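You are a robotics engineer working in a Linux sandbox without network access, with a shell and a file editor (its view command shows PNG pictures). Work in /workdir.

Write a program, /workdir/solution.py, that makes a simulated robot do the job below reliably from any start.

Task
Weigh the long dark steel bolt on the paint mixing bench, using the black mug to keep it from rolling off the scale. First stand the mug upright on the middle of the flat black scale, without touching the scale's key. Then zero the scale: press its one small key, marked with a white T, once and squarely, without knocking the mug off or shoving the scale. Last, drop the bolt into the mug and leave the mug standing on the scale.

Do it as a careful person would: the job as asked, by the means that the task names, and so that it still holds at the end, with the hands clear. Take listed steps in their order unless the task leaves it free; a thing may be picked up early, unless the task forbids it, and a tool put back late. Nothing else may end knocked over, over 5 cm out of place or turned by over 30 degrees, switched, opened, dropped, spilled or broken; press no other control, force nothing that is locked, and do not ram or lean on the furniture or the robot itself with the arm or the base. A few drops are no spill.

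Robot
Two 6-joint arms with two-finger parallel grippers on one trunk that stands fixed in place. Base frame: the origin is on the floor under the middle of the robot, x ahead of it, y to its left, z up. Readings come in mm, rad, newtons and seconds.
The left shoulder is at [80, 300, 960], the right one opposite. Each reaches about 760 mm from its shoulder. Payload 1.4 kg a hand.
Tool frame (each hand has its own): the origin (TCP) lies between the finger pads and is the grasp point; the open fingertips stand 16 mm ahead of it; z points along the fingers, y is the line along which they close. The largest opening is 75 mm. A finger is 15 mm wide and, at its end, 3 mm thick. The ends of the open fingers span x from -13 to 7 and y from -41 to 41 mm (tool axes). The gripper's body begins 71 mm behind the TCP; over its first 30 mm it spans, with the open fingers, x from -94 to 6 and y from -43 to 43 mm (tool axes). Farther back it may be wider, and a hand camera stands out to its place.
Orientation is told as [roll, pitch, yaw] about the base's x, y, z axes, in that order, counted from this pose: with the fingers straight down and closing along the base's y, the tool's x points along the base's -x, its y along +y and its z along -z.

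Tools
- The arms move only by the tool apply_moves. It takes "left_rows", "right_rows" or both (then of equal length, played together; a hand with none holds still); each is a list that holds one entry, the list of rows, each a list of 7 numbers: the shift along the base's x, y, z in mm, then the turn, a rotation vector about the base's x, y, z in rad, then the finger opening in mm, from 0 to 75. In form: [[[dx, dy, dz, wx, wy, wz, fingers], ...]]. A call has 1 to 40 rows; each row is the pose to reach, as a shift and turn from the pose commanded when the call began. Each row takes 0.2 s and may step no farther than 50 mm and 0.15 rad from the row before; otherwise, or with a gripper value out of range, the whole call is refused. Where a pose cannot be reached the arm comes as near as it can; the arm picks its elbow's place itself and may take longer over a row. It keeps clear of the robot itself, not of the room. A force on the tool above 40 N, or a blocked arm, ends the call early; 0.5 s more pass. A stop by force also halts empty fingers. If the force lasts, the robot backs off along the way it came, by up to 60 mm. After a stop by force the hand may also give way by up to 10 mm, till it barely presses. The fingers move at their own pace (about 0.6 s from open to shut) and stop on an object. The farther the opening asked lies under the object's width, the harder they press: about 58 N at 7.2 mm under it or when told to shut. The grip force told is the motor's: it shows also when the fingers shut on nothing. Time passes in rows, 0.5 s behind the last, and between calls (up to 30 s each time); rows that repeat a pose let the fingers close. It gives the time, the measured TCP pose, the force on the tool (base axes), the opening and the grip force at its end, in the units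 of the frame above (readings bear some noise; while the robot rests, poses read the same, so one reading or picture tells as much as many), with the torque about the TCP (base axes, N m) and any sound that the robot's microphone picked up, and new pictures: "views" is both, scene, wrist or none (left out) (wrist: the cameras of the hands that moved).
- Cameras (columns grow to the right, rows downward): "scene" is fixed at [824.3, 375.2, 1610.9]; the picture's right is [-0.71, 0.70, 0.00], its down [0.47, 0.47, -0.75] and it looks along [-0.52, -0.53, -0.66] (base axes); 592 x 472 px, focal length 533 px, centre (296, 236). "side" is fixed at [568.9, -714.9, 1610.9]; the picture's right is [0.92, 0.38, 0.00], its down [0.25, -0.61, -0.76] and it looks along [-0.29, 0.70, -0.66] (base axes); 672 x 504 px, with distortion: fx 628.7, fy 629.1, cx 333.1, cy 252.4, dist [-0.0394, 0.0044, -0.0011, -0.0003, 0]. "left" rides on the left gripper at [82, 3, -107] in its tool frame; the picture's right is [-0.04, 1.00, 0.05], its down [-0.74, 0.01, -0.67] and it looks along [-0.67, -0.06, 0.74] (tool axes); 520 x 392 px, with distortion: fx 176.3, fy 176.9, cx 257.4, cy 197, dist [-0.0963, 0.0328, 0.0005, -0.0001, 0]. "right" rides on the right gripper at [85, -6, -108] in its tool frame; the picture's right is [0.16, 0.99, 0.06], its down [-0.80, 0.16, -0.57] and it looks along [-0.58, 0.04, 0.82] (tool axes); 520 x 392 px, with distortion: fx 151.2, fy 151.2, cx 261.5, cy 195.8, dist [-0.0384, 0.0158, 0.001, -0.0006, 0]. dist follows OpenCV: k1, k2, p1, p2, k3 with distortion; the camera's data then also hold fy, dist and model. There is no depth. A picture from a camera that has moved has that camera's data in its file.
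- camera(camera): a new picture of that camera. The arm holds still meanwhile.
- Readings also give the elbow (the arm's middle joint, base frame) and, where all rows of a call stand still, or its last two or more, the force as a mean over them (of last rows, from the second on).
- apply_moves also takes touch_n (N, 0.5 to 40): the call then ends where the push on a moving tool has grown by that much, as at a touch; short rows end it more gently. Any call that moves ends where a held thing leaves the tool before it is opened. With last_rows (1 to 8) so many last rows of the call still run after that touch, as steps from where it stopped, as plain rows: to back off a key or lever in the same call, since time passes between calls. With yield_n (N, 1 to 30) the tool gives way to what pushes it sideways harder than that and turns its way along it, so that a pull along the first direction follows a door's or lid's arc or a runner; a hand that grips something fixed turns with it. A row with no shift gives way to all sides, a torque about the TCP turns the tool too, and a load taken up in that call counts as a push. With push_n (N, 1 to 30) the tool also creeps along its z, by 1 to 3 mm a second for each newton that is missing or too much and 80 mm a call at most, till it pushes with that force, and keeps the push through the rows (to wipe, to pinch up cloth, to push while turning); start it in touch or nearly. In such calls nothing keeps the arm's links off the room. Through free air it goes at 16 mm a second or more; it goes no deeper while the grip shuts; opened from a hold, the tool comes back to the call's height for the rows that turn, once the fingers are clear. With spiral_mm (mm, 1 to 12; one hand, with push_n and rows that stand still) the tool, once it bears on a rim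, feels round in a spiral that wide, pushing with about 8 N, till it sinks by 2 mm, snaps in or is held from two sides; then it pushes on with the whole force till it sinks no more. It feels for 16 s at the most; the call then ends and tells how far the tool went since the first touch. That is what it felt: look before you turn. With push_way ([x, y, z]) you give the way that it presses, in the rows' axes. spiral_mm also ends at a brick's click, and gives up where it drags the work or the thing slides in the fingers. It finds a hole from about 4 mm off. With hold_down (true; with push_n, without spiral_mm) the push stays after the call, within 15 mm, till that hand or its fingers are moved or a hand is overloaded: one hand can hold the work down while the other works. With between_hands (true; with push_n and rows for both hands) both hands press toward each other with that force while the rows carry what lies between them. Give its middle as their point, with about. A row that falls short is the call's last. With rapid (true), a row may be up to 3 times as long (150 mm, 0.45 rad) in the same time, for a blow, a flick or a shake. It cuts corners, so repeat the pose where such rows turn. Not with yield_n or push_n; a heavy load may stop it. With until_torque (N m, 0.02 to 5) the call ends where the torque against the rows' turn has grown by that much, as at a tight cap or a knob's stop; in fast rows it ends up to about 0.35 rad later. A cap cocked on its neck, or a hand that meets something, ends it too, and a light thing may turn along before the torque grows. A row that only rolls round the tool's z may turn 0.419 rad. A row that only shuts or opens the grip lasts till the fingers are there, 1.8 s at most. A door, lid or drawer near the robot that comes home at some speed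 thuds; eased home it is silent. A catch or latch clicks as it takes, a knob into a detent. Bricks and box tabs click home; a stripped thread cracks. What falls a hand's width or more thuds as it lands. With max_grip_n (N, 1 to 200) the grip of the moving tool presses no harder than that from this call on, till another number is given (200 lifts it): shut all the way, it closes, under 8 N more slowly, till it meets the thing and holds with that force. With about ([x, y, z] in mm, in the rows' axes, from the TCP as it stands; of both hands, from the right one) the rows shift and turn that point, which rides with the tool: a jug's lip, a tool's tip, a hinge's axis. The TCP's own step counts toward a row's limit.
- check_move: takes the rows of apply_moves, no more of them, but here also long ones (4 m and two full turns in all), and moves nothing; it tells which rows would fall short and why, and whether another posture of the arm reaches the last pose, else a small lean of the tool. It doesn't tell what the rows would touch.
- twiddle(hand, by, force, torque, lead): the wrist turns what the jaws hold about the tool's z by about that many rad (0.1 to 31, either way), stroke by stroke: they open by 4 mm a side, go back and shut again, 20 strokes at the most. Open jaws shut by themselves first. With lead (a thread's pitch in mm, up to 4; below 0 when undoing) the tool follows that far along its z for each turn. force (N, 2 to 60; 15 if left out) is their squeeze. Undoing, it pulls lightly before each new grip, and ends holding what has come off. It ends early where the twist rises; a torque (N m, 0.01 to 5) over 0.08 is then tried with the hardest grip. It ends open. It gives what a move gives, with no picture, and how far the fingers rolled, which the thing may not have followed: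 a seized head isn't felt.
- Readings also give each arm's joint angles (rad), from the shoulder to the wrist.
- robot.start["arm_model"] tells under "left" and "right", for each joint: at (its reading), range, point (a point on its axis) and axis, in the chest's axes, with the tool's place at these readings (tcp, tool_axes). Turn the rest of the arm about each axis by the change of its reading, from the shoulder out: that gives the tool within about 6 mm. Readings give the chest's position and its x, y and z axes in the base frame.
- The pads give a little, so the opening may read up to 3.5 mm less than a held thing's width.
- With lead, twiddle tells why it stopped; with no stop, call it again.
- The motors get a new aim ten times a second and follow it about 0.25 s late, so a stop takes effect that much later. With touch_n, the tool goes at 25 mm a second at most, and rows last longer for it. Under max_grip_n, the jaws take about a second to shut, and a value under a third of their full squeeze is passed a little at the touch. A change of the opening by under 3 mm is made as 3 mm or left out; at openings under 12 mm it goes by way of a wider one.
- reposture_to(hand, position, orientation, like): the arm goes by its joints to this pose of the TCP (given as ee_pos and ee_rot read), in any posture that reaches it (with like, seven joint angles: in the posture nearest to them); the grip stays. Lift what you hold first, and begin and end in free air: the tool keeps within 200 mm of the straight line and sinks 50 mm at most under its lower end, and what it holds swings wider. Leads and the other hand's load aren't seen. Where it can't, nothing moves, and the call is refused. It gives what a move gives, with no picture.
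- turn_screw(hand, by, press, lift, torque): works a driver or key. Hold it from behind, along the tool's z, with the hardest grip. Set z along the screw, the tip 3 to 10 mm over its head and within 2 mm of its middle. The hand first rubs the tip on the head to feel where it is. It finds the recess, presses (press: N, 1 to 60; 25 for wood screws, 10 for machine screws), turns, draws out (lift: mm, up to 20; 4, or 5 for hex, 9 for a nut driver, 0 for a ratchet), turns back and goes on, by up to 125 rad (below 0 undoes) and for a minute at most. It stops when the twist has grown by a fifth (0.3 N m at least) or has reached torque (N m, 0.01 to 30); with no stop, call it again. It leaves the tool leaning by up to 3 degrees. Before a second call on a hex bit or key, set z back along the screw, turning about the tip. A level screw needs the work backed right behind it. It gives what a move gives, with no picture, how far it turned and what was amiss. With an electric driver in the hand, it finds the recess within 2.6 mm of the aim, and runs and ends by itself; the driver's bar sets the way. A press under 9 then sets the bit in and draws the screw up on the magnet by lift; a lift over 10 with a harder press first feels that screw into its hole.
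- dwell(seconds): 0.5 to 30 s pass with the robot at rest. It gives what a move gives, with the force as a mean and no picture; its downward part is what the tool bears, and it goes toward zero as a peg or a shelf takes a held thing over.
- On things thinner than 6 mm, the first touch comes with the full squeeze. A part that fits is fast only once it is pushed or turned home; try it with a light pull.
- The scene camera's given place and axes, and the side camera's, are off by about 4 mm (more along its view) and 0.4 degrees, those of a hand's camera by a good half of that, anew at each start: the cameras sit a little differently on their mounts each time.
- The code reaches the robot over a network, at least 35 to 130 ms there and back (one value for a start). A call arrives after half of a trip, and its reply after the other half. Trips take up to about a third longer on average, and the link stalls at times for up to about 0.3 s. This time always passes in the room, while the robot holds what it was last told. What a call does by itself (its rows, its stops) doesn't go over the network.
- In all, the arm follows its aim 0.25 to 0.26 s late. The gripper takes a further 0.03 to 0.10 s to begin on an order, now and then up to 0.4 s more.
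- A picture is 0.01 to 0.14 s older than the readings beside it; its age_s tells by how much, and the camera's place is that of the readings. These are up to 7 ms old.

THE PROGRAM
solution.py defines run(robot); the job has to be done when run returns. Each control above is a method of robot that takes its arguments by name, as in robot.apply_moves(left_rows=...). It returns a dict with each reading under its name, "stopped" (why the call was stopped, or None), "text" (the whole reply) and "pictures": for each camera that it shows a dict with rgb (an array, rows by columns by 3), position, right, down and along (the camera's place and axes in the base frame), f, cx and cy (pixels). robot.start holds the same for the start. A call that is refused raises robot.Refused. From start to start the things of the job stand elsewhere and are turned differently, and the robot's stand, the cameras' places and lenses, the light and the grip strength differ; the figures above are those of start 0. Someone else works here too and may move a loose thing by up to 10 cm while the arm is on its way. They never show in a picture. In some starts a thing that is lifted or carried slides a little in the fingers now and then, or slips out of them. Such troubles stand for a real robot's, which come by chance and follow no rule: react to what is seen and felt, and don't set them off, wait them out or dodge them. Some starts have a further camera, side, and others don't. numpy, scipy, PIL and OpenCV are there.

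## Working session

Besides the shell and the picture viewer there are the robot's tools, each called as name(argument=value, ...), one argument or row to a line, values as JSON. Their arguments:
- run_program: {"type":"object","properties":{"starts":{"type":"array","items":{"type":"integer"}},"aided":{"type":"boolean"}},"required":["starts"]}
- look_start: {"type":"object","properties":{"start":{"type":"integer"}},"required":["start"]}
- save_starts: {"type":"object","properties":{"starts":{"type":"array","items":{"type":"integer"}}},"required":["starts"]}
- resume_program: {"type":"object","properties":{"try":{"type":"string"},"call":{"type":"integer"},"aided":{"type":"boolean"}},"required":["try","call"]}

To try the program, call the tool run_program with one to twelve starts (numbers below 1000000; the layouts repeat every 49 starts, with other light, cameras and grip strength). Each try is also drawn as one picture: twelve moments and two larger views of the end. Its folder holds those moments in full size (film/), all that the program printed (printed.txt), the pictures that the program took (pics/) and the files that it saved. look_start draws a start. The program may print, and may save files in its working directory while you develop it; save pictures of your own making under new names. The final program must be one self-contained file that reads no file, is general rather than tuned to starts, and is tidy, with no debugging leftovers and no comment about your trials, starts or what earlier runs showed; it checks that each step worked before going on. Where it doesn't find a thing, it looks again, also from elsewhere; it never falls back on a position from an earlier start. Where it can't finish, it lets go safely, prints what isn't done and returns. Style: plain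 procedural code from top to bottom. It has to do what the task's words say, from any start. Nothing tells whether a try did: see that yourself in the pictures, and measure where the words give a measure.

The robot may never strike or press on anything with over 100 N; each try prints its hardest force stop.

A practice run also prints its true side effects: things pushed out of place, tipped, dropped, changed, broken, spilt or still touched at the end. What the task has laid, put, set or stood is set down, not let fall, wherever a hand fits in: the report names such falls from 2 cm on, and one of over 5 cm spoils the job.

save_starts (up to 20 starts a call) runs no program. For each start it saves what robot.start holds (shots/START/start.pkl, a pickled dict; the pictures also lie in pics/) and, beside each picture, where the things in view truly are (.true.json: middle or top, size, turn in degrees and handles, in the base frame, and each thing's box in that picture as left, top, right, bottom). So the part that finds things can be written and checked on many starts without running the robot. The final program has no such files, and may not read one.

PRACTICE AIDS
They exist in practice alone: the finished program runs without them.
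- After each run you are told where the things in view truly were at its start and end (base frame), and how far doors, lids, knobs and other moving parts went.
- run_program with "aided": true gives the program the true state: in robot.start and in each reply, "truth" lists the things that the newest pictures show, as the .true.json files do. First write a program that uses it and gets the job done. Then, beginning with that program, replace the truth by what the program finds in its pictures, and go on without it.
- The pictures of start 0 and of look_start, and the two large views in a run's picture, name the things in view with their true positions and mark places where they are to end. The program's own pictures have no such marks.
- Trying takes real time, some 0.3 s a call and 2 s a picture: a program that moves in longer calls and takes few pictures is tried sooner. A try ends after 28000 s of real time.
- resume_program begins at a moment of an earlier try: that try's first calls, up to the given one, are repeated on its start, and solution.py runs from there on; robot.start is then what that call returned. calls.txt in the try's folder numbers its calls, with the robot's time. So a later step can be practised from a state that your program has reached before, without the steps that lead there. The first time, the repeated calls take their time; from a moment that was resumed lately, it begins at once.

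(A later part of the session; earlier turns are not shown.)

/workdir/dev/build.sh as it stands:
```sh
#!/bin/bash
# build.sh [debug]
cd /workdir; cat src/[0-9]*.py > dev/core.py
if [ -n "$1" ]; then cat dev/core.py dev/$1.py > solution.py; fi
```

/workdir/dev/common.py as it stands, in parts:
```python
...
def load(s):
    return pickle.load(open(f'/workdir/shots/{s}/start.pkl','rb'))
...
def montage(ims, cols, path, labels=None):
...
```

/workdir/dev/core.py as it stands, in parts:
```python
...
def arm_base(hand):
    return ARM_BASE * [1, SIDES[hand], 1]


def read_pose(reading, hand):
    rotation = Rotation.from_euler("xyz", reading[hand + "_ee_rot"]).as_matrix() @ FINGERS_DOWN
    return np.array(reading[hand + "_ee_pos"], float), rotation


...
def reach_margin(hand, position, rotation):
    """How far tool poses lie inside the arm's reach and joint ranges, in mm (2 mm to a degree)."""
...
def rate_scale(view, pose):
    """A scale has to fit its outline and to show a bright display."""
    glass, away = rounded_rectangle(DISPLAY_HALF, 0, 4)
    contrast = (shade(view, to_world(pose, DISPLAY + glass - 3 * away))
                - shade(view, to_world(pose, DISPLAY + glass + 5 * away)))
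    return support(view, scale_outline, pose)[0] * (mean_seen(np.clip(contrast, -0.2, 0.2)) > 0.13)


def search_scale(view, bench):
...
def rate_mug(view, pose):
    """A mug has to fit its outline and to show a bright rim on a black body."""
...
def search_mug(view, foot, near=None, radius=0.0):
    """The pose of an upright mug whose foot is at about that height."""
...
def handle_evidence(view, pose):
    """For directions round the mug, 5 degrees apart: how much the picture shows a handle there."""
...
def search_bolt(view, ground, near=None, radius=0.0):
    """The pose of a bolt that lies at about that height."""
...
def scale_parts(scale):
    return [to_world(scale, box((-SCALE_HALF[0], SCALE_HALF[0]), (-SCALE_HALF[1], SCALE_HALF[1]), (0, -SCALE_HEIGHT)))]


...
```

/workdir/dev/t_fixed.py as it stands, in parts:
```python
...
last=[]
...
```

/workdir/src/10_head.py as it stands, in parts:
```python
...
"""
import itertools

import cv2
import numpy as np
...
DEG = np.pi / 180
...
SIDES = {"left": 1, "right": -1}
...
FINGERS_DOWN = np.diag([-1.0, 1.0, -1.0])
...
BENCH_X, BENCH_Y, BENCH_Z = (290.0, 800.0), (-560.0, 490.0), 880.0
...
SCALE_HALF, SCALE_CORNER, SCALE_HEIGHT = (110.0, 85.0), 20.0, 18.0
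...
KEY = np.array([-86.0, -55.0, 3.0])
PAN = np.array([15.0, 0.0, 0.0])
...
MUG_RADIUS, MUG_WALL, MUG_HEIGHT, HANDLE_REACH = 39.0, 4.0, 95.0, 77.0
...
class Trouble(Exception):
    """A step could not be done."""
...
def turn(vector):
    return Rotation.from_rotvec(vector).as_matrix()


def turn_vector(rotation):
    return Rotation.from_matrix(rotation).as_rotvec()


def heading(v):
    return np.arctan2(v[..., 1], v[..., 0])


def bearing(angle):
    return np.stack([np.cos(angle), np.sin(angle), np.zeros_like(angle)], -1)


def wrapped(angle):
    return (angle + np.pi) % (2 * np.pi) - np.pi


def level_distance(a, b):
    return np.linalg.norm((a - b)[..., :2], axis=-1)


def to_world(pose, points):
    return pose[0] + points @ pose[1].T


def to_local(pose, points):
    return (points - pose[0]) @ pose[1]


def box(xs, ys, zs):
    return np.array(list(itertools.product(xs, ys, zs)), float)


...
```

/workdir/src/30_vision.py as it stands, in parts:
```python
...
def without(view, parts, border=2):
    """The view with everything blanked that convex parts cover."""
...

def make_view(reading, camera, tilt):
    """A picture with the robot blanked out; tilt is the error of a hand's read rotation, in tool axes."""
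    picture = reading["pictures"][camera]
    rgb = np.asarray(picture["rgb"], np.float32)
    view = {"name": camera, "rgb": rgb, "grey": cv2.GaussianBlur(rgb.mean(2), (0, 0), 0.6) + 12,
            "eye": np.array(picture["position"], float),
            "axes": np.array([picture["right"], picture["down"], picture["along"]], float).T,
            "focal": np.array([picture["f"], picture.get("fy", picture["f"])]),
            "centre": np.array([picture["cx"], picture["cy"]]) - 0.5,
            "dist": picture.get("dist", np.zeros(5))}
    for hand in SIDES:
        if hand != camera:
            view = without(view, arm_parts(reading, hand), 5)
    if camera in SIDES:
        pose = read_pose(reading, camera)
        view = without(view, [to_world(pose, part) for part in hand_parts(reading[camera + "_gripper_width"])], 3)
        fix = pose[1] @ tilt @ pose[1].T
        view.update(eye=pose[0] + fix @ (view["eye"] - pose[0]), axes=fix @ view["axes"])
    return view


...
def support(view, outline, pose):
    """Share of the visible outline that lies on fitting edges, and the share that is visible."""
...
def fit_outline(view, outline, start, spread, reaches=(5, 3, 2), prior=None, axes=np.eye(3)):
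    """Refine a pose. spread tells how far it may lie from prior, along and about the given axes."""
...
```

```bash
cd /workdir/src; python3 - <<'EOF'
s=open('30_vision.py').read()
s=s.replace('''def make_view(reading, camera, tilt):
    """A picture with the robot blanked out; tilt is the error of a hand's read rotation, in tool axes."""''','''def make_view(reading, camera, shift=np.zeros(3), tilt=np.eye(3)):
    """A picture with the robot blanked out; shift and tilt (in tool axes) correct the camera's place."""''')
s=s.replace('''axes=fix @ view["axes"])
    return view
''','''axes=fix @ view["axes"])
    return dict(view, eye=view["eye"] + shift)
''')
open('30_vision.py','w').write(s)
s=open('10_head.py').read()
s=s.replace("import itertools\n","import itertools\nfrom types import SimpleNamespace\n")
open('10_head.py','w').write(s)
EOF
sed -i 's/,None)/)/' ../dev/t_fixed.py
cat > 40_motion.py <<'EOF'
# ---------------------------------------------------------------- moving and looking
# Poses are kept in a frame in which all cameras and both hands agree on the scale's place.

def hand_rotation(yaw, pitch, lean=0.0):
    """Fingers down, pitched forward, leaned about the forward direction, and turned to face yaw."""
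    angles = np.stack(np.broadcast_arrays(yaw, lean, -np.asarray(pitch)), -1)
    return Rotation.from_euler("ZXY", angles).as_matrix() @ FINGERS_DOWN


def tool_pose(job, hand):
    position, rotation = read_pose(job.reading, hand)
    return position + job.shift[hand], rotation @ job.tilt[hand]


def margin(job, hand, position, rotation):
    return reach_margin(hand, position - job.shift[hand], rotation @ job.tilt[hand].T)


def azimuth(hand, position):
    return heading(position - arm_base(hand))


def width(job, hand):
    return job.reading[hand + "_gripper_width"]


def send(job, hand, shifts, turns=np.zeros(3), **options):
    """Play rows of shifts and turns; tells why the call stopped early, or None."""
    rows = np.empty((len(shifts), 7))
    rows[:, :3], rows[:, 3:6], rows[:, 6] = shifts, turns, job.opening[hand]
    job.reading = job.robot.apply_moves(**{hand + "_rows": [rows.tolist()]}, **options)
    return job.reading["stopped"]


def set_fingers(job, hand, opening, **options):
    job.opening[hand] = opening
    send(job, hand, np.zeros((3, 3)), **options)


def move_by(job, hand, shift, speed=60.0, **options):
    count = int(np.clip(np.ceil(np.linalg.norm(shift) / (0.2 * speed)), 1, 40))
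    return send(job, hand, np.outer(np.arange(1, count + 1) / count, shift), **options)


def move_to(job, hand, pose, speed=150.0, keep_level=False, **options):
    """Swing round the arm's base to a pose, pitching forward on the way where the reach asks for it."""
    start, base = tool_pose(job, hand), arm_base(hand)
    sweep = wrapped(azimuth(hand, pose[0]) - azimuth(hand, start[0]))
    back = turn(-sweep * Z)
    travel, twist = back @ (pose[0] - base) - (start[0] - base), turn_vector(back @ pose[1] @ start[1].T)
    effort = max(np.linalg.norm(pose[0] - start[0]), 350 * (np.linalg.norm(twist) + abs(sweep)))
    count = int(np.ceil(1.5 * effort / (0.2 * speed))) + 1
    share = (1 - np.cos(np.linspace(0, np.pi, count + 1)))[:, None] / 2
    swing = turn(share * sweep * Z)
    positions = base + np.einsum("nij,nj->ni", swing, start[0] - base + share * travel)
    rotations = swing @ turn(share * twist) @ start[1]
    if not keep_level:
        axes = np.cross(bearing(azimuth(hand, positions)), Z) * np.sin(np.pi * share)
        paths = [turn(extra * DEG * axes) @ rotations for extra in range(0, min(3 * count, 40), 3)]
        rotations = max(paths, key=lambda path: min(np.floor(margin(job, hand, positions, path).min()), 6))
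    if count > 40:
        half = count // 2
        return (move_to(job, hand, (positions[half], rotations[half]), speed, keep_level, **options)
                or move_to(job, hand, pose, speed, keep_level, **options))
    return send(job, hand, positions[1:] - start[0], turn_vector(rotations[1:] @ start[1].T), **options)


def arrive(job, hand, pose, tolerance=12.0, speed=150.0):
    """Move through free air and make up for the arm's lag."""
    for _ in range(3):
        stopped = move_to(job, hand, pose, speed)
        miss = np.linalg.norm(tool_pose(job, hand)[0] - pose[0])
        if stopped or miss < tolerance:
            break
    return miss < tolerance + 12


def easy_pose(job, hand, position, pitch=15 * DEG):
    """The pose at a position that faces away from the arm's base and is pitched no more than needed."""
    rotations = hand_rotation(azimuth(hand, position), np.arange(pitch, 80 * DEG, 2 * DEG))
    return position, rotations[np.argmax(np.minimum(margin(job, hand, position, rotations), 15))]


def travel(job, hand, pose):
    """Go to a pose by way of the free air above everything on the bench."""
    position, rotation = tool_pose(job, hand)
    height = BENCH_Z + TRAVEL_HEIGHT
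    if position[2] < height - 20:
        move_to(job, hand, raised(job, hand, (position, rotation), height))
    if pose[0][2] < height - 20:
        move_to(job, hand, raised(job, hand, pose, height))
    return arrive(job, hand, pose)


def raised(job, hand, pose, height):
    """The pose straight above another, pitched away from the arm's base as far as the reach asks."""
    position = np.r_[pose[0][:2], height]
    rotations = turn(np.outer(np.arange(0, 60, 2) * DEG, np.cross(bearing(azimuth(hand, position)), Z))) @ pose[1]
    return position, rotations[np.argmax(np.minimum(margin(job, hand, position, rotations), 12))]


def park(job, hand, outward=10 * DEG):
    position = arm_base(hand) + 260 * bearing(np.float64(SIDES[hand] * outward))
    travel(job, hand, easy_pose(job, hand, np.r_[position[:2], BENCH_Z + TRAVEL_HEIGHT]))


def look(job, camera):
    reply = job.robot.camera(camera=camera)
    job.reading = {**job.reading, **reply}
    return make_view(job.reading, camera, job.shift[camera], job.tilt.get(camera))


def lookout(job, hand, target, back=130.0):
    """Bring the hand's camera over a place on the bench and take a picture."""
    outward = bearing(azimuth(hand, target))
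    radius = np.clip(level_distance(target, arm_base(hand)) - back, 240, 480)
    position = np.r_[(arm_base(hand) + radius * outward)[:2], BENCH_Z + TRAVEL_HEIGHT]
    travel(job, hand, easy_pose(job, hand, position))
    return look(job, hand)


EOF
sed -i 's/^FINGERTIP = .*/FINGERTIP = np.array([-1.0, 0.0, 16.0])\nTRAVEL_HEIGHT = 185.0/' 10_head.py
cat > 50_task.py <<'EOF'
def fixed_views(job):
    for camera in job.fixed:
        yield look(job, camera)


def first_found(views, search):
    return next((pose for pose in map(search, views) if pose is not None), None)


def calibrate(job, hand):
    view = lookout(job, hand, job.scale[0], 150)
    seen = search_scale(view, BENCH_Z)
    if seen is None:
        raise Trouble("no scale")
    position, rotation = tool_pose(job, hand)
    fix = job.scale[1] @ seen[1].T
    job.tilt[hand] = job.tilt[hand] @ rotation.T @ fix @ rotation
    job.shift[hand] = job.shift[hand] + job.scale[0] - (position + fix @ (seen[0] - position))
    print("CAL", hand, job.shift[hand], turn_vector(job.tilt[hand]) / DEG, rate_scale(view, seen))


def rim_grip(pitch, side):
    """Where the rim's middle lies from the TCP (forward, left, up) when the fingers hold the mug's wall."""
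    depth = np.interp(pitch, [35 * DEG, 65 * DEG], [32, 22])
    sin, cos = np.sin(pitch), np.cos(pitch)
    tip = 16 * sin - 6 * cos
    rear = tip - depth * np.tan(pitch)
    front = tip + 14 * cos + (depth - 14 * sin) * np.tan(43 * DEG - pitch)
    return np.array([(rear + front) / 2, -side * (MUG_RADIUS - 4.5), depth - 6 * sin - 16 * cos])


def plan_mug(job, hand, rim, handle, goal):
    offsets = np.arange(-45, 46, 5) * DEG
    plans = []
    for pitch, side in itertools.product(np.arange(26, 72, 2) * DEG, (1, -1)):
        costs, yaws = [], []
        for place, lift in ((rim, 45), (goal, 35)):
            yaw = azimuth(hand, place) + offsets
            position = place - turn(np.outer(yaw, Z)) @ rim_grip(pitch, side)
            room = np.minimum(*(margin(job, hand, position + up * Z, hand_rotation(yaw, pitch)) for up in (0, lift)))
            costs.append(20 * np.maximum(12 - room, 0) + 15 * offsets ** 2)
            yaws.append(yaw)
        to_handle = np.abs(wrapped(yaws[0] + side * 100 * DEG - handle)) / DEG
        costs[0] += 0.02 * np.maximum(100 - to_handle, 0) ** 2 - side
        plans.append((pitch / DEG + costs[0].min() + costs[1].min(), pitch, side,
                      yaws[0][costs[0].argmin()], yaws[1][costs[1].argmin()]))
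    print("PLAN mug", np.array(min(plans)) / [1, DEG, 1, DEG, DEG])
    return min(plans)[1:]


def mug_grasp(rim, yaw, pitch, side):
    return rim - turn(yaw * Z) @ rim_grip(pitch, side), hand_rotation(yaw, pitch)


def stand_mug(job):
    hand = "right"
    mug = first_found(fixed_views(job), lambda view: search_mug(view, BENCH_Z))
    view = lookout(job, hand, mug[0], 90)
    mug = search_mug(view, BENCH_Z, mug[0], 130)
    handle = np.argmax(handle_evidence(view, mug)) * 5 * DEG
    print("MUG", mug[0], handle / DEG)
    goal = to_world(job.scale, PAN + MUG_HEIGHT * Z)
    pitch, side, yaw, place_yaw = plan_mug(job, hand, mug[0], handle, goal)
    job.opening[hand] = 40
    for back, up in ((40, 70), (10, 48)):
        grasp = mug_grasp(mug[0], yaw, pitch, side)
        arrive(job, hand, (grasp[0] + up * Z - back * bearing(yaw), grasp[1]), 5)
        view = look(job, hand)
        mug = fit_outline(view, mug_outline, mug, (10, 10, 10, 0.02, 0.02, 1e-4), (14, 8, 4, 2), (mug[0], np.eye(3)))
        print("MUG", mug[0], turn_vector(mug[1]) / DEG, rate_mug(view, mug))
    grasp = mug_grasp(mug[0], yaw, pitch, side)
    arrive(job, hand, (grasp[0] + 20 * Z, grasp[1]), 4, 60)
    arrive(job, hand, grasp, 2.5, 60)
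    view = look(job, hand)
    mug = fit_outline(view, mug_outline, mug, (5, 5, 5, 0.02, 0.02, 1e-4), (8, 4, 2))
    print("MUG", mug[0], turn_vector(mug[1]) / DEG, support(view, mug_outline, mug))

    def held_mug(held):
        tool = tool_pose(job, hand)
        view = look(job, hand)
        pose = to_world(tool, held[0]), tool[1] @ held[1]
        pose = fit_outline(view, mug_outline, pose, (5, 5, 5, 0.1, 0.1, 1e-4), (14, 8, 4, 2))
        print("MUG", pose[0], turn_vector(pose[1]) / DEG, support(view, mug_outline, pose), "held", to_local(tool, pose[0]), pose[1][:, 2])
        return to_local(tool, pose[0]), tool[1].T @ pose[1]
    tool = tool_pose(job, hand)
    held = to_local(tool, mug[0]), tool[1].T @ mug[1]
    set_fingers(job, hand, 0)
    held = held_mug(held)
    move_by(job, hand, 45 * Z)
    held = held_mug(held)
    rotation = hand_rotation(place_yaw, pitch)
    move_to(job, hand, (goal + 20 * Z - rotation @ held[0], rotation), 100, True)
    held = held_mug(held)
    move_to(job, hand, (goal + 10 * Z - rotation @ held[0], rotation), 40, True)
    for _ in range(8):
        move_by(job, hand, -3 * Z, 15)
    held = held_mug(held)
    set_fingers(job, hand, 36)
    move_by(job, hand, 45 * Z - 15 * bearing(place_yaw))
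    look(job, hand)


def zero_scale(job):
    hand = "right"
    job.opening[hand] = 0
    view = lookout(job, hand, job.scale[0], 150)
    job.scale = fit_outline(view, scale_outline, job.scale, (5, 5, 5, 0.02, 0.02, 0.02), (8, 4, 2))
    key = to_world(job.scale, KEY)
    yaw = azimuth(hand, key) - 40 * DEG
    rotation = raised(job, hand, (key, hand_rotation(yaw, 15 * DEG)), key[2] + 60)[1]
    tip = rotation @ [3, 0, 16]
    travel(job, hand, (key + 35 * Z - tip, rotation))
    for up in (20, 10, 6):
        view = look(job, hand)
        job.scale = fit_outline(view, scale_outline, job.scale, (5, 5, 5, 0.02, 0.02, 0.02), (8, 4, 2))
        key = to_world(job.scale, KEY)
        print("KEY", key, turn_vector(job.scale[1]) / DEG, rate_scale(view, job.scale))
        move_to(job, hand, (key + up * Z - tip, rotation), 40)
    for _ in range(7):
        move_by(job, hand, -3 * Z, 15)
        look(job, hand)
    move_by(job, hand, 45 * Z)
    look(job, hand)
    job.robot.dwell(seconds=2)
    look(job, hand)
    park(job, hand)


def bolt_in_mug(job):
    hand = "left"
    calibrate(job, hand)
    bolt = first_found(fixed_views(job), lambda view: search_bolt(without(view, scale_parts(job.scale)), BENCH_Z))
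    view = lookout(job, hand, bolt[0], 70)
    bolt = search_bolt(without(view, scale_parts(job.scale)), BENCH_Z, bolt[0], 120)
    print("BOLT", bolt[0], heading(bolt[1][:, 2]) / DEG)
    flip, pitch, lean = box((0, np.pi), np.arange(-20, 36, 5) * DEG, np.arange(-30, 31, 5) * DEG).T
    yaw = heading(bolt[1][:, 2]) + flip
    rotations = hand_rotation(yaw, pitch, lean)
    cost = 20 * np.maximum(12 - margin(job, hand, bolt[0] + 50 * Z, rotations), 0) + pitch / DEG + 2 * abs(lean) / DEG
    k = cost.argmin()
    print("PLAN bolt", flip[k], pitch[k] / DEG, lean[k] / DEG)
    rotation = rotations[k]
    along = -14 if flip[k] else 6
    job.opening[hand] = 34
    tips = box((-8, 6), (-18, 18), (16,)) @ rotation.T
    for up in (40, 20, 8):
        position = np.r_[(to_world(bolt, along * Z) - rotation @ [-1, 0, 10])[:2], BENCH_Z - tips[:, 2].min()]
        (travel if up == 40 else arrive)(job, hand, (position + up * Z, rotation))
        bolt = search_bolt(look(job, hand), BENCH_Z, bolt[0], 30) or bolt
        print("BOLT", bolt[0], heading(bolt[1][:, 2]) / DEG)
    for _ in range(6):
        move_by(job, hand, -3 * Z, 15)
    set_fingers(job, hand, 0)
    look(job, hand)
    tool = tool_pose(job, hand)
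    held = to_local(tool, bolt[0])
    move_by(job, hand, 40 * Z)
    look(job, hand)
    rim = to_world(job.scale, PAN + MUG_HEIGHT * Z)
    view = lookout(job, hand, rim, 110)
    mug = search_mug(view, BENCH_Z + SCALE_HEIGHT, rim, 40)
    yaw = azimuth(hand, rim)
    rotation = hand_rotation(yaw, min(max(pitch[k] + 60 * DEG, 55 * DEG), 70 * DEG))
    arrive(job, hand, (mug[0] + 55 * Z - rotation @ held, rotation), 4)
    view = look(job, hand)
    mug = fit_outline(view, mug_outline, mug, (10, 10, 10, 0.02, 0.02, 1e-4), (14, 8, 4, 2), (mug[0], np.eye(3)))
    print("MUG", mug[0], turn_vector(mug[1]) / DEG, rate_mug(view, mug))
    arrive(job, hand, (mug[0] + 35 * Z - rotation @ held, rotation), 3, 60)
    arrive(job, hand, (mug[0] - 10 * Z - rotation @ held, rotation), 3, 60)
    look(job, hand)
    look(job, "scene")
    set_fingers(job, hand, 24)
    move_by(job, hand, 50 * Z)
    park(job, hand)
    look(job, "scene")


def run(robot):
    job = SimpleNamespace(robot=robot, reading=robot.start, scale=None,
                          fixed=[camera for camera in robot.start["pictures"] if camera not in SIDES],
                          shift={camera: np.zeros(3) for camera in robot.start["pictures"]},
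                          tilt={hand: np.eye(3) for hand in SIDES}, opening={hand: 40.0 for hand in SIDES})
    for hand in SIDES:
        park(job, hand)
    job.scale = first_found(fixed_views(job), lambda view: search_scale(view, BENCH_Z))
    calibrate(job, "right")
    stand_mug(job)
    zero_scale(job)
    bolt_in_mug(job)
EOF
cd ../dev; cat > dbg.py <<'EOF'


import pickle as _pickle, traceback as _tb, builtins as _bi
np.set_printoptions(suppress=True, precision=1, linewidth=200)
_run = run
class _Spy:
    def __init__(s, r):
        s.r = r; s.start = r.start; s.Refused = r.Refused; s.log = [('start', {}, r.start)]; s.last = r.start
    def __getattr__(s, name):
        def call(**kw):
            try:
                out = getattr(s.r, name)(**kw)
            except s.Refused as e:
                print('REFUSED', name, e); raise
            s.log.append((name, kw, out)); n = len(s.log) - 1
            if name == 'apply_moves':
                h = 'left' if 'left_rows' in kw else 'right'; rows = kw[h + '_rows'][0]
                extra = [k + ':' + str(v) for k, v in out.items() if 'reach' in k or 'sound' in k or 'heard' in k]
                print(' #%d t%.0f' % (n, out['time']), h[0], len(rows), 'cmd', np.array(rows[-1][:3]), 'got', np.array(out[h + '_ee_pos']) - s.last[h + '_ee_pos'],
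                      'at', np.array(out[h + '_ee_pos']), 'F', np.array(out[h + '_force']), 'g', rows[-1][6], out[h + '_gripper_width'], out['stopped'] or '', *extra)
                s.last = out
            else:
                print(' #%d' % n, name, *kw.values())
            return out
        return call
def run(robot):
    spy = _Spy(robot)
    try:
        _run(spy)
    except Exception:
        print('CRASH', _tb.format_exc())
    _pickle.dump(spy.log, open('log.pkl', 'wb'))
    open('trace.txt', 'w').write('\n'.join(_lines) + '\n')
    for l in _lines:
        if l.startswith(('CRASH', 'Not done', 'REFUSED')): _bi.print(l[-600:])
_lines = []
def print(*a):
    _lines.append(' '.join('%.2f' % x if isinstance(x, float) else str(np.round(x, 2).tolist()) if isinstance(x, tuple) else str(x) for x in a))
EOF
./build.sh dbg
```

```text
(no output)
```

run_program(
  starts=[19],
  aided=true,
)

```text
start 19: the program ran to its end; ended at 122 s after 97 calls; force stops 0; side effects: bolt is still touched; picture: runs/004_start19/film.png
truly, at the start (base frame, mm): mug middle [546.0, -238.0, 937.0], turned 65.0 degrees; kitchen scale pan top [525.0, 39.0, 908.0], turned -87.0 degrees; kitchen scale tare button middle [424.0, -22.0, 909.0], slid to -0.0 (shut 0.0, open 2.0); twelve mm long bolt middle [414.0, 248.0, 898.0], turned 16.0 degrees; spray gun cup middle [390.0, 432.0, 947.0], turned -99.0 degrees; stirring stick middle [491.0, -424.0, 894.0], turned -75.0 degrees; grommet middle [423.0, 339.0, 719.0], turned -114.0 degrees; mixing bench middle drawer middle [455.0, 375.0, 750.0], slid to 59.1 (shut 0.0, open 336.0); mixing bench right drawer middle [546.0, -244.0, 750.0], slid to 0.0 (shut 0.0, open 336.0); dull hub cap middle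 [366.0, 483.0, 726.0], turned -83.0 degrees; kitchen scale middle [507.0, 38.0, 899.0], turned -87.0 degrees; spray gun cup middle [530.0, 439.0, 947.0], turned -100.0 degrees; engine enamel tin middle [392.0, 578.0, 939.0], turned -101.0 degrees; mixing cup middle [666.0, -332.0, 945.0], turned -145.0 degrees; dull hub cap middle [358.0, 616.0, 726.0], turned -83.0 degrees
truly, at the end (base frame, mm): mug middle [496.0, -229.0, 937.0], turned 65.0 degrees; kitchen scale pan top [525.0, 39.0, 908.0], turned -87.0 degrees; kitchen scale tare button middle [424.0, -22.0, 909.0], slid to -0.0 (shut 0.0, open 2.0); twelve mm long bolt middle [421.0, 89.0, 1050.0], turned -118.0 degrees; kitchen scale middle [507.0, 38.0, 899.0], turned -87.0 degrees; stirring stick middle [491.0, -424.0, 894.0], turned -75.0 degrees; mixing cup middle [666.0, -332.0, 945.0], turned -145.0 degrees; spray gun cup middle [390.0, 432.0, 947.0], turned -99.0 degrees; spray gun cup middle [530.0, 439.0, 947.0], turned -100.0 degrees; mixing bench right drawer middle [546.0, -244.0, 750.0], slid to 0.0 (shut 0.0, open 336.0); mixing bench middle drawer middle [455.0, 375.0, 750.0], slid to 59.1 (shut 0.0, open 336.0)
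truly, parts that move: kitchen scale tare button slides from 0 (shut) to 2 (open) mm: -0 at the start, -0 to 2 on the way, -0 at the end; mixing bench middle drawer slides from 0 (shut) to 336 (open) mm: 59.1 at the start, 59.1 to 59.1 on the way, 59.1 at the end; mixing bench right drawer slides from 0 (shut) to 336 (open) mm: 0 at the start, 0 to 0 on the way, 0 at the end; gun washer start button slides from 0 (shut) to 4 (open) mm: -0 at the start, -0 to -0 on the way, -0 at the end
CRASH Traceback (most recent call last):
  File "solution.py", line 855, in run
    _run(spy)
    ~~~~^^^^^
  File "solution.py", line 826, in run
    bolt_in_mug(job)
    ~~~~~~~~~~~^^^^^
  File "solution.py", line 801, in bolt_in_mug
    arrive(job, hand, (mug[0] + 55 * Z - rotation @ held, rotation), 4)
                       ~~~^^^
TypeError: 'NoneType' object is not subscriptable
```

```bash
cd /workdir; sed 's/  */ /g; s/\[ /[/g' runs/004_start19/trace.txt | grep -v camera | head -110
```

```text
 #1 t3 l 11 cmd [0. 0. 180.1] got [0.6 0. 177.2] at [299.8 244. 1062.1] F [-0.6 -0.3 -2.9] g 40.00 39.90 
 #2 t6 l 13 cmd [16.3 101.1 2.9] got [12.5 100.2 4.2] at [312.3 344.2 1066.3] F [0.3 -1.5 0.2] g 40.00 39.90 
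 #3 t9 r 11 cmd [0. 0. 180.5] got [0.8 0.6 177.2] at [307.4 -299.8 1061.7] F [1.6 0.3 0.4] g 40.00 39.90 
 #4 t10 r 5 cmd [8.7 -45.3 3.3] got [4.2 -44.4 6.2] at [311.6 -344.2 1067.9] F [-3.6 1.9 -3.7] g 40.00 39.90 
 #6 t15 r 17 cmd [67.3 296. -2.9] got [71.7 292.4 -0.9] at [383.3 -51.8 1067. ] F [-6.6 -6.1 -6.1] g 40.00 39.90 
CAL right [-10.7 0.5 -8.6] [1.5 1.5 -2.2] 0.86
 #9 t18 r 12 cmd [67.3 -209.2 6.6] got [66.6 -205.5 0.9] at [449.9 -257.3 1067.9] F [2. 0.4 -0.1] g 40.00 39.90 
MUG [537.4 -254.2 970.8] 65.00
PLAN mug [42. 40. -1. 5.5 22.4]
 #11 t21 r 9 cmd [62.8 -35.5 -32.6] got [62.6 -36.7 -31.5] at [512.5 -294. 1036.4] F [2.9 -0.3 1. ] g 40.00 39.90 
MUG [532.7 -265.7 966.9] [-0.1 0. -0. ] 0.00
 #13 t22 r 3 cmd [25.3 -7.5 -27.1] got [24.4 -7.3 -20.1] at [536.9 -301.3 1016.3] F [-0.8 -0.1 1.7] g 40.00 39.90 
 #14 t23 r 2 cmd [0.9 -0.2 -7. ] got [1. -0.1 -10.4] at [537.9 -301.4 1005.9] F [-7.9 0.8 -5.5] g 40.00 39.90 
MUG [534. -269.4 965.4] [-0.1 -0. 0. ] 0.00
 #16 t25 r 5 cmd [11.2 -2.8 -26.1] got [11.6 -3.2 -19.8] at [549.5 -304.6 986.1] F [-0.8 2.5 2.6] g 40.00 39.90 
 #17 t26 r 2 cmd [-0.4 0.4 -6.3] got [-0.3 0.4 -8.4] at [549.2 -304.2 977.7] F [0.8 -0.7 2.4] g 40.00 39.90 
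 #18 t27 r 4 cmd [-0.1 0. -17.9] got [4. -0.7 -11.9] at [553.2 -304.9 965.8] F [1. 0.3 1.8] g 40.00 39.90 
 #19 t28 r 2 cmd [-4.1 0.7 -6. ] got [2.2 1.5 -2.4] at [555.4 -303.4 963.4] F [-1.3 -0.2 2. ] g 40.00 39.90 
 #20 t29 r 3 cmd [-6.3 -0.8 -3.6] got [-0.2 -1.5 0.3] at [555.2 -304.9 963.7] F [1.4 1.3 1.1] g 40.00 39.90 
MUG [534. -269.4 965.4] [-0.1 -0. 0. ] [0.03, 0.86]
 #22 t31 r 3 cmd [0. 0. 0.] got [-11.4 0.5 -9.4] at [543.8 -304.4 954.3] F [0.9 -1.1 1.5] g 0.00 0.00 
MUG [523. -268.9 956.4] [-0.4 3. 0.2] [0.01, 0.74] held [-1.4 35.8 -12.6] [0.1 0. 1. ]
 #24 t32 r 4 cmd [0. 0. 45.] got [-5.7 0.3 31.6] at [538.1 -304.1 985.9] F [-2.9 0.5 -2.3] g 0.00 0.00 
MUG [513.7 -269.1 986.8] [-5.5 7.4 0.1] [0.21, 0.78] held [2.7 35.7 -13.7] [0.1 0.1 1. ]
 #26 t38 r 26 cmd [7.9 320.2 27. ] got [9.6 317.7 35.6] at [547.7 13.6 1021.5] F [-10.7 -6.9 -5.9] g 0.00 0.00 
MUG [507.9 45.5 1017. ] [-8.7 6.6 16.9] [0.11, 0.81] held [8.6 40.1 -12.8] [0.1 0.2 1. ]
 #28 t40 r 4 cmd [3.6 -0. -14.1] got [3. 0.7 -14.2] at [550.7 14.3 1007.3] F [-9.7 -6.5 -4. ] g 0.00 0.00 
 #29 t40 r 1 cmd [-0. -0. -3.] got [-0.4 0.4 -10.1] at [550.3 14.7 997.2] F [6.7 3.6 3. ] g 0.00 0.00 
 #30 t41 r 1 cmd [-0. -0. -3.] got [0. 0.4 -6.1] at [550.3 15.1 991.1] F [6.6 4.1 2.4] g 0.00 0.00 
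 #31 t42 r 1 cmd [-0. -0. -3.] got [-0.4 0.1 -8.4] at [549.9 15.2 982.7] F [-0.2 -0.1 -1.2] g 0.00 0.00 
 #32 t43 r 1 cmd [-0. -0. -3.] got [1.2 -0.4 -0.3] at [551.1 14.8 982.4] F [8. 4.5 3.3] g 0.00 0.00 
 #33 t44 r 1 cmd [-0. -0. -3.] got [-0.4 -0.5 -2. ] at [550.7 14.3 980.4] F [7.8 4.9 2.8] g 0.00 0.00 
 #34 t44 r 1 cmd [-0. -0. -3.] got [0.1 0.5 -3.6] at [550.8 14.8 976.8] F [8.1 5.7 2.9] g 0.00 0.00 
 #35 t45 r 1 cmd [-0. -0. -3.] got [0. 0.5 -3.4] at [550.8 15.3 973.4] F [10.5 7.4 3.6] g 0.00 0.00 
 #36 t46 r 1 cmd [-0. -0. -3.] got [-0.6 0.1 -2.7] at [550.2 15.4 970.7] F [-0.9 -0.6 -1.5] g 0.00 0.00 
MUG [510.6 47.4 966.5] [-9.9 9.1 17. ] [0.0, 0.81] held [8.6 40.1 -12.8] [0.1 0.2 1. ]
 #38 t48 r 3 cmd [0. 0. 0.] got [0.4 -0.8 0.1] at [550.6 14.6 970.8] F [0.8 0.4 -1.5] g 36.00 36.00 
 #39 t49 r 4 cmd [-13.9 -5.7 45. ] got [-11.9 -4.5 46.7] at [538.7 10.1 1017.5] F [-5.8 -4.5 -5.2] g 36.00 36.00 
 #41 t50 r 4 cmd [0. 0. 56.1] got [0.1 -2.1 49.5] at [538.8 8. 1067. ] F [-6.4 -3.9 -5.2] g 0.00 0.00 
 #42 t53 r 11 cmd [-149.2 -56.8 6.6] got [-148.2 -54.9 15.3] at [390.6 -46.9 1082.3] F [7.3 5.9 6.8] g 0.00 0.00 
 #44 t57 r 14 cmd [32.9 31.4 -8.7] got [30.4 30.8 -1.2] at [421. -16.1 1081.1] F [-4.8 -3.9 -4. ] g 0.00 0.00 
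 #45 t59 r 7 cmd [2.5 0.6 -118.5] got [1.2 0.1 -116.3] at [422.2 -16. 964.8] F [-6.1 -4.5 -1.5] g 0.00 0.00 
KEY [412.9 -15.1 902.1] [0.4 1. 2.8] 0.93
 #47 t60 r 5 cmd [0.1 0.3 -17.8] got [0.3 1.1 -20.8] at [422.5 -14.9 944. ] F [-0.3 -1.1 0.5] g 0.00 0.00 
KEY [412.8 -14.7 902.5] [0.5 1. 2.8] 0.92
 #49 t62 r 3 cmd [-0.3 -0.3 -6.7] got [-0.3 -0.9 -14.1] at [422.2 -15.8 929.9] F [6.5 5.3 1.9] g 0.00 0.00 
KEY [413.9 -15.4 903.2] [0.5 0.7 2.4] 0.89
 #51 t63 r 3 cmd [1.1 -0.1 4.1] got [1. -0.9 3.2] at [423.2 -16.7 933.1] F [0.3 0.7 -0.5] g 0.00 0.00 
 #52 t64 r 1 cmd [-0. -0. -3.] got [0.4 1.3 -2.2] at [423.6 -15.4 930.9] F [6.5 5.9 2.4] g 0.00 0.00 
 #54 t64 r 1 cmd [-0. -0. -3.] got [-0.5 0.1 -1.3] at [423.1 -15.3 929.6] F [5.7 4.4 2.1] g 0.00 0.00 
 #56 t65 r 1 cmd [-0. -0. -3.] got [0.3 -0.4 -1.1] at [423.4 -15.7 928.5] F [4.2 2.4 1.7] g 0.00 0.00 heard:click
 #58 t66 r 1 cmd [-0. -0. -3.] got [0.3 -0.1 -1. ] at [423.7 -15.8 927.5] F [6.3 4.5 4.3] g 0.00 0.00 
 #60 t67 r 1 cmd [-0. -0. -3.] got [-0.7 0.5 -0.1] at [423. -15.3 927.4] F [6. 3.9 3.6] g 0.00 0.00 
 #62 t68 r 1 cmd [-0. -0. -3.] got [0.2 -0.1 -0.3] at [423.2 -15.4 927.1] F [5.3 4.1 6. ] g 0.00 0.00 
 #64 t69 r 1 cmd [-0. -0. -3.] got [0.1 -0.2 -0.2] at [423.3 -15.6 926.9] F [5. 4.7 6.4] g 0.00 0.00 
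 #66 t70 r 4 cmd [0. 0. 45.] got [-0.1 -0.2 38.9] at [423.2 -15.8 965.8] F [-0.6 -0.8 -1.4] g 0.00 0.00 
 #68 dwell 2
 #70 t75 r 7 cmd [0. -0. 107.8] got [2.5 2.1 102.9] at [425.7 -13.7 1068.7] F [5.3 5.1 5.2] g 0.00 0.00 
 #71 t81 r 29 cmd [-99. -332. 4.9] got [-98.9 -332.7 6.7] at [326.8 -346.4 1075.4] F [0.9 0.5 -0.6] g 0.00 0.00 
 #72 t85 l 14 cmd [54.8 -225.3 -1.4] got [56.8 -221.7 1.4] at [370.1 122.7 1067.8] F [-4.8 3.6 -5.6] g 40.00 39.90 
CAL left [-8.2 12.5 -4.6] [-0.9 2.3 0.7] 0.84
 #75 t88 l 9 cmd [-29.5 131.8 1.8] got [-26.4 129.2 -0.6] at [343.7 251.9 1067.2] F [-0.3 -0.8 -1.9] g 40.00 39.90 
BOLT [405.7 258.1 888.3] -73.52
PLAN bolt 3.14 -20.00 0.00
 #77 t97 l 37 cmd [65.5 9.5 2.4] got [62.9 9.6 2.5] at [406.6 261.5 1069.7] F [3.1 0.9 2. ] g 34.00 33.90 
 #78 t99 l 8 cmd [2.6 -0.1 -127.4] got [3.8 0.1 -121.7] at [410.4 261.6 948. ] F [-3.4 0.4 0.4] g 34.00 33.90 
BOLT [412.2 259.1 888.3] -79.82
 #80 t100 l 3 cmd [6.8 1.1 -25.7] got [5.9 1.2 -25.8] at [416.3 262.8 922.2] F [0.7 0.6 2. ] g 34.00 33.90 
BOLT [409.5 259.1 888.3] -77.14
 #82 t101 l 2 cmd [-2.4 -0.3 -11.9] got [-1.2 -1.1 -10.9] at [415.1 261.7 911.3] F [0.2 -0.2 1.9] g 34.00 33.90 
BOLT [408.8 259.8 888.3] -76.79
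 #84 t102 l 1 cmd [-0. -0. -3.] got [-0.3 0.6 -2.5] at [414.8 262.3 908.8] F [-2.8 -0.4 3. ] g 34.00 33.90 
 #85 t103 l 1 cmd [-0. -0. -3.] got [0.1 -0.3 0. ] at [414.9 262. 908.8] F [-0.1 1.3 4.1] g 34.00 33.90 
 #86 t104 l 1 cmd [-0. -0. -3.] got [0. -0.2 -0.3] at [414.9 261.8 908.5] F [-0.5 2.7 7. ] g 34.00 33.90 
 #87 t105 l 1 cmd [-0. -0. -3.] got [0. 0.2 -0.1] at [414.9 262. 908.4] F [-0.6 1.7 7.9] g 34.00 33.90 
 #88 t106 l 1 cmd [-0. -0. -3.] got [0.1 0. -0.1] at [415. 262. 908.3] F [0. 3.7 9.3] g 34.00 33.60 
 #89 t106 l 1 cmd [-0. -0. -3.] got [0. 0. -0.1] at [415. 262. 908.2] F [-0.2 4.6 11.2] g 34.00 33.60 
 #90 t108 l 3 cmd [0. 0. 0.] got [-0.8 -0.4 -0.1] at [414.2 261.6 908.1] F [0. 2.3 11.1] g 0.00 8.70 
 #92 t109 l 4 cmd [0. 0. 40.] got [-4.2 -0.3 11.9] at [410. 261.3 920. ] F [0.9 1.1 -2.4] g 0.00 8.70 
 #94 t112 l 9 cmd [0. 0. 149.6] got [3.1 2.7 148.5] at [413.1 264. 1068.5] F [0.1 -0.1 -2.7] g 0.00 8.70 
 #95 t117 l 23 cmd [17.6 -85.4 0.5] got [17.2 -86.5 9. ] at [430.3 177.5 1077.5] F [-6. 0.7 -4.3] g 0.00 8.70 
 #96 t122 l 23 cmd [-4.2 -92.7 -7.9] got [-4.4 -93. -9.1] at [425.9 84.5 1068.4] F [2.8 -1.6 1.8] g 0.00 8.70 
CRASH Traceback (most recent call last):
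 File "solution.py", line 855, in run
 _run(spy)
 ~~~~^^^^^
 File "solution.py", line 826, in run
 bolt_in_mug(job)
 ~~~~~~~~~~~^^^^^
 File "solution.py", line 801, in bolt_in_mug
 arrive(job, hand, (mug[0] + 55 * Z - rotation @ held, rotation), 4)
 ~~~^^^
TypeError: 'NoneType' object is not subscriptable
```

```bash
cd /workdir/dev; cat > track.py <<'EOF'
from common import *
import sys, core as c
from scipy.optimize import least_squares
def fk(m,q,chest):
    p=np.array(m['tcp'],float); R=np.array(m['tool_axes']).T
    for j in range(6,-1,-1):
        a=np.array(m['axis'][j],float)
        if not a.any(): continue
        Q=Rot.from_rotvec(a/np.linalg.norm(a)*(q[j]-m['at'][j])).as_matrix(); o=np.array(m['point'][j])
        p=o+Q@(p-o); R=Q@R
    return p+chest,R
def ik(m,q,p,R,chest):
    def f(x):
        a,b=fk(m,x,chest); return np.r_[a-p,300*Rot.from_matrix(b@R.T).as_rotvec(),(x-q)*.01]
    r=least_squares(f,q); return r.x
if __name__=='__main__':
  L=pickle.load(open(sys.argv[1]+'/log.pkl','rb')); a,b=int(sys.argv[2]),int(sys.argv[3])
  st=L[0][2]; cmd={h:c.read_pose(st,h) for h in c.SIDES}
  for i,(n,kw,o) in enumerate(L):
    if n!='apply_moves': continue
    h='left' if 'left_rows' in kw else 'right'; r=np.array(kw[h+'_rows'][0][-1])
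    cmd[h]=(cmd[h][0]+r[:3],c.turn(r[3:6])@cmd[h][1])
    if not a<=i<=b: continue
    p,R=c.read_pose(o,h); q=np.array(o[h+'_joint angles']); m=st['arm_model'][h]
    qc=ik(m,q,*cmd[h],st['chest position']); qm=ik(m,q,p,R,st['chest position'])
    nx=L[i+1][2] if i+1<len(L) and L[i+1][0]!='apply_moves' else {}
    print(i,h[0],'err',(p-cmd[h][0]).round(1),'dq mrad',(1000*(qm-qc))[[0,1,3,4,5,6]].round().astype(int),'q',q[[1,3,4]],'mg %.0f'%c.reach_margin(h,*cmd[h]),'drift',(np.array(nx[h+'_ee_pos'])-p).round(1) if h+'_ee_pos' in nx else '')
EOF
python3 track.py ../runs/004_start19 1 60 | sed 's/  */ /g; s/\[ /[/g'; python3 -c "
import pickle
L=pickle.load(open('../runs/004_start19/log.pkl','rb')); print(L[5][2].keys()); print(L[56][2]['text'][-330:])"
```

```text
1 l err [0.6 0. -2.9] dq mrad [0 10 2 0 0 -1] q [-0.13 1.61 1.4 ] mg 15 drift 
2 l err [-3.2 -0.9 -1.6] dq mrad [2 -3 8 7 1 0] q [-0.11 1.57 1.38] mg 18 drift 
3 r err [0.8 0.5 -3.3] dq mrad [2 10 4 -2 1 2] q [-0.13 1.6 1.4 ] mg 15 drift 
4 r err [-3.7 1.4 -0.4] dq mrad [4 -10 10 5 2 -1] q [-0.12 1.57 1.38] mg 17 drift 
6 r err [0.7 -2.1 1.6] dq mrad [-6 -2 -4 4 -3 -1] q [0.44 0.92 1.4 ] mg 15 drift 
9 r err [0.1 1.5 -4.1] dq mrad [5 8 5 0 2 -4] q [0.36 1.04 1.36] mg 20 drift 
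11 r err [-0.1 0.4 -3. ] dq mrad [1 13 -12 15 2 0] q [0.22 1.48 0.73] mg 94 drift 
13 r err [-1. 0.5 4. ] dq mrad [1 -12 4 -2 2 4] q [0.29 1.49 0.62] mg 97 drift 
14 r err [-0.9 0.6 0.7] dq mrad [1 -10 15 -13 -1 2] q [0.31 1.48 0.63] mg 94 drift 
16 r err [-0.4 0.2 7. ] dq mrad [-1 -11 -7 8 -3 0] q [0.36 1.5 0.56] mg 100 drift 
17 r err [-0.3 0.2 4.9] dq mrad [0 -9 -4 5 -2 0] q [0.36 1.52 0.54] mg 104 drift 
18 r err [3.8 -0.5 10.9] dq mrad [-2 -9 -19 4 -5 -3] q [0.37 1.58 0.46] mg 114 drift 
19 r err [10.1 0.3 14.5] dq mrad [0 -8 -20 -24 -4 4] q [0.37 1.59 0.44] mg 116 drift 
20 r err [16.3 -0.4 18.4] dq mrad [-2 -10 -19 -55 -5 8] q [0.37 1.59 0.43] mg 117 drift 
22 r err [4.9 0.1 9. ] dq mrad [0 -10 -9 -12 -1 3] q [0.37 1.6 0.48] mg 117 drift 
24 r err [-0.8 0.4 -4.4] dq mrad [0 5 7 -3 -1 1] q [0.36 1.46 0.66] mg 92 drift 
26 r err [0.9 -2.2 4.3] dq mrad [-6 -16 17 -12 -7 -3] q [0.83 0.62 0.96] mg 9 drift 
28 r err [0.3 -1.4 4.2] dq mrad [-4 -11 8 -5 -5 -1] q [0.86 0.61 0.96] mg 9 drift 
29 r err [-0.1 -1. -2.9] dq mrad [-2 5 -1 5 -3 0] q [0.86 0.64 0.94] mg 10 drift 
30 r err [-0.1 -0.6 -6. ] dq mrad [-2 14 -8 10 -5 -1] q [0.86 0.66 0.93] mg 12 drift 
31 r err [-0.5 -0.5 -11.4] dq mrad [-2 18 2 5 -5 0] q [0.86 0.69 0.9 ] mg 13 drift 
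32 r err [0.7 -0.9 -8.7] dq mrad [-3 19 -8 8 -4 0] q [0.86 0.7 0.89] mg 15 drift 
33 r err [0.3 -1.4 -7.7] dq mrad [-4 15 -5 8 -7 -2] q [0.84 0.73 0.87] mg 16 drift 
34 r err [0.4 -0.9 -8.3] dq mrad [-3 21 -15 14 -5 -1] q [0.84 0.75 0.86] mg 17 drift 
35 r err [0.4 -0.4 -8.7] dq mrad [-3 19 -8 7 -6 -1] q [0.84 0.77 0.84] mg 19 drift 
36 r err [-0.2 -0.3 -8.4] dq mrad [-1 17 -5 7 -4 0] q [0.83 0.79 0.83] mg 20 drift 
38 r err [0.2 -1.1 -8.3] dq mrad [-2 17 -6 8 -3 -1] q [0.83 0.79 0.83] mg 20 drift 
39 r err [2.1 0.1 -6.6] dq mrad [-2 15 -4 -3 -3 -6] q [0.82 0.64 0.99] mg 10 drift 
41 r err [2.2 -2. -13.3] dq mrad [-5 25 -8 14 -1 -3] q [0.72 0.66 0.95] mg 12 drift 
42 r err [3.3 -0.1 -4.6] dq mrad [-3 -1 22 -22 6 6] q [0.41 0.94 1.34] mg 19 drift 
44 r err [0.8 -0.8 2.9] dq mrad [-4 -1 -9 2 -6 -8] q [0.59 0.65 1.43] mg 11 drift 
45 r err [-0.5 -1.3 5.1] dq mrad [-3 -14 3 2 -5 -5] q [0.68 0.96 1.26] mg 31 drift 
47 r err [-0.3 -0.6 2.1] dq mrad [-2 -2 -5 7 -5 -2] q [0.68 1.03 1.19] mg 40 drift 
49 r err [-0.3 -1.2 -5.3] dq mrad [-2 15 -5 7 -1 -1] q [0.68 1.09 1.14] mg 45 drift 
51 r err [-0.4 -2. -6.2] dq mrad [-1 14 0 4 4 -3] q [0.67 1.1 1.13] mg 47 drift 
52 r err [-0. -0.7 -5.4] dq mrad [0 14 -3 3 4 -1] q [0.67 1.12 1.11] mg 48 drift 
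54 r err [-0.5 -0.6 -3.7] dq mrad [1 11 -5 6 2 -1] q [0.66 1.13 1.1 ] mg 50 drift 
56 r err [-0.2 -1. -1.8] dq mrad [0 9 -9 11 3 -2] q [0.66 1.13 1.1 ] mg 51 drift 
58 r err [0.1 -1.1 0.2] dq mrad [-1 9 -16 17 2 -3] q [0.66 1.14 1.09] mg 52 drift 
60 r err [-0.6 -0.6 3.1] dq mrad [1 -2 -9 12 3 -1] q [0.65 1.16 1.07] mg 54 drift 
dict_keys(['stopped', 'text', 'taken', 'truth', 'pictures'])
ight_gripper_width: 0.0
right_gripper_force: 40.3
right_joint angles: [0.663, 0.661, 0.0, 1.134, 1.096, 1.737, 0.696]
right_elbow: [204.2, -188.0, 1168.0]
right joints allow a turn about the tool's z of: [1.222, -2.793]
chest position: [0.0, 0.0, 959.8]
chest axes: [[1.0, 0.0, 0.0], [0.0, 1.0, 0.0], [0.0, 0.0, 1.0]]
heard: click
```

```bash
cd /workdir/dev; cat > pics.py <<'EOF'
from common import *
import sys
L=pickle.load(open(glob.glob('/workdir/runs/'+sys.argv[1]+'*')[-1]+'/log.pkl','rb'))
k=float(sys.argv[2]); ims=[];lab=[]
for a in sys.argv[3:]:
    a,_,z=a.partition('z')
    for n,p in L[int(a)][2]['pictures'].items():
        im=p['rgb']
        if z: 
            z=float(z); h,w=im.shape[:2]; im=im[int(h/2-h/2/z):int(h/2+h/2/z),int(w/2-w/2/z):int(w/2+w/2/z)]
        ims.append((255*(cv2.resize(im,(int(520*k),int(392*k)),interpolation=cv2.INTER_CUBIC if z else cv2.INTER_AREA)/255.)**.8).astype(np.uint8)); lab.append(a)
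montage(ims,min(len(ims),int(1700/(520*k))),'/workdir/view/a.png',lab)
EOF
python3 pics.py 004 0.8 10 12 21 46 57 79 83 93; python3 -c "
import pickle
L=pickle.load(open('../runs/004_start19/log.pkl','rb'))
for i in (8,10,12,15,21,23): print(i,[ (t['centre'],t['yaw']) for t in L[i][2]['truth'] if t['name']=='mug'])"
```

```text
8 [([546.0, -238.0, 937.0], 65.0)]
10 [([546.0, -238.0, 937.0], 65.0)]
12 [([496.0, -229.0, 937.0], 65.0)]
15 [([496.0, -229.0, 937.0], 65.0)]
21 [([496.0, -229.0, 937.0], 65.0)]
23 [([496.0, -229.0, 937.0], 65.0)]
```

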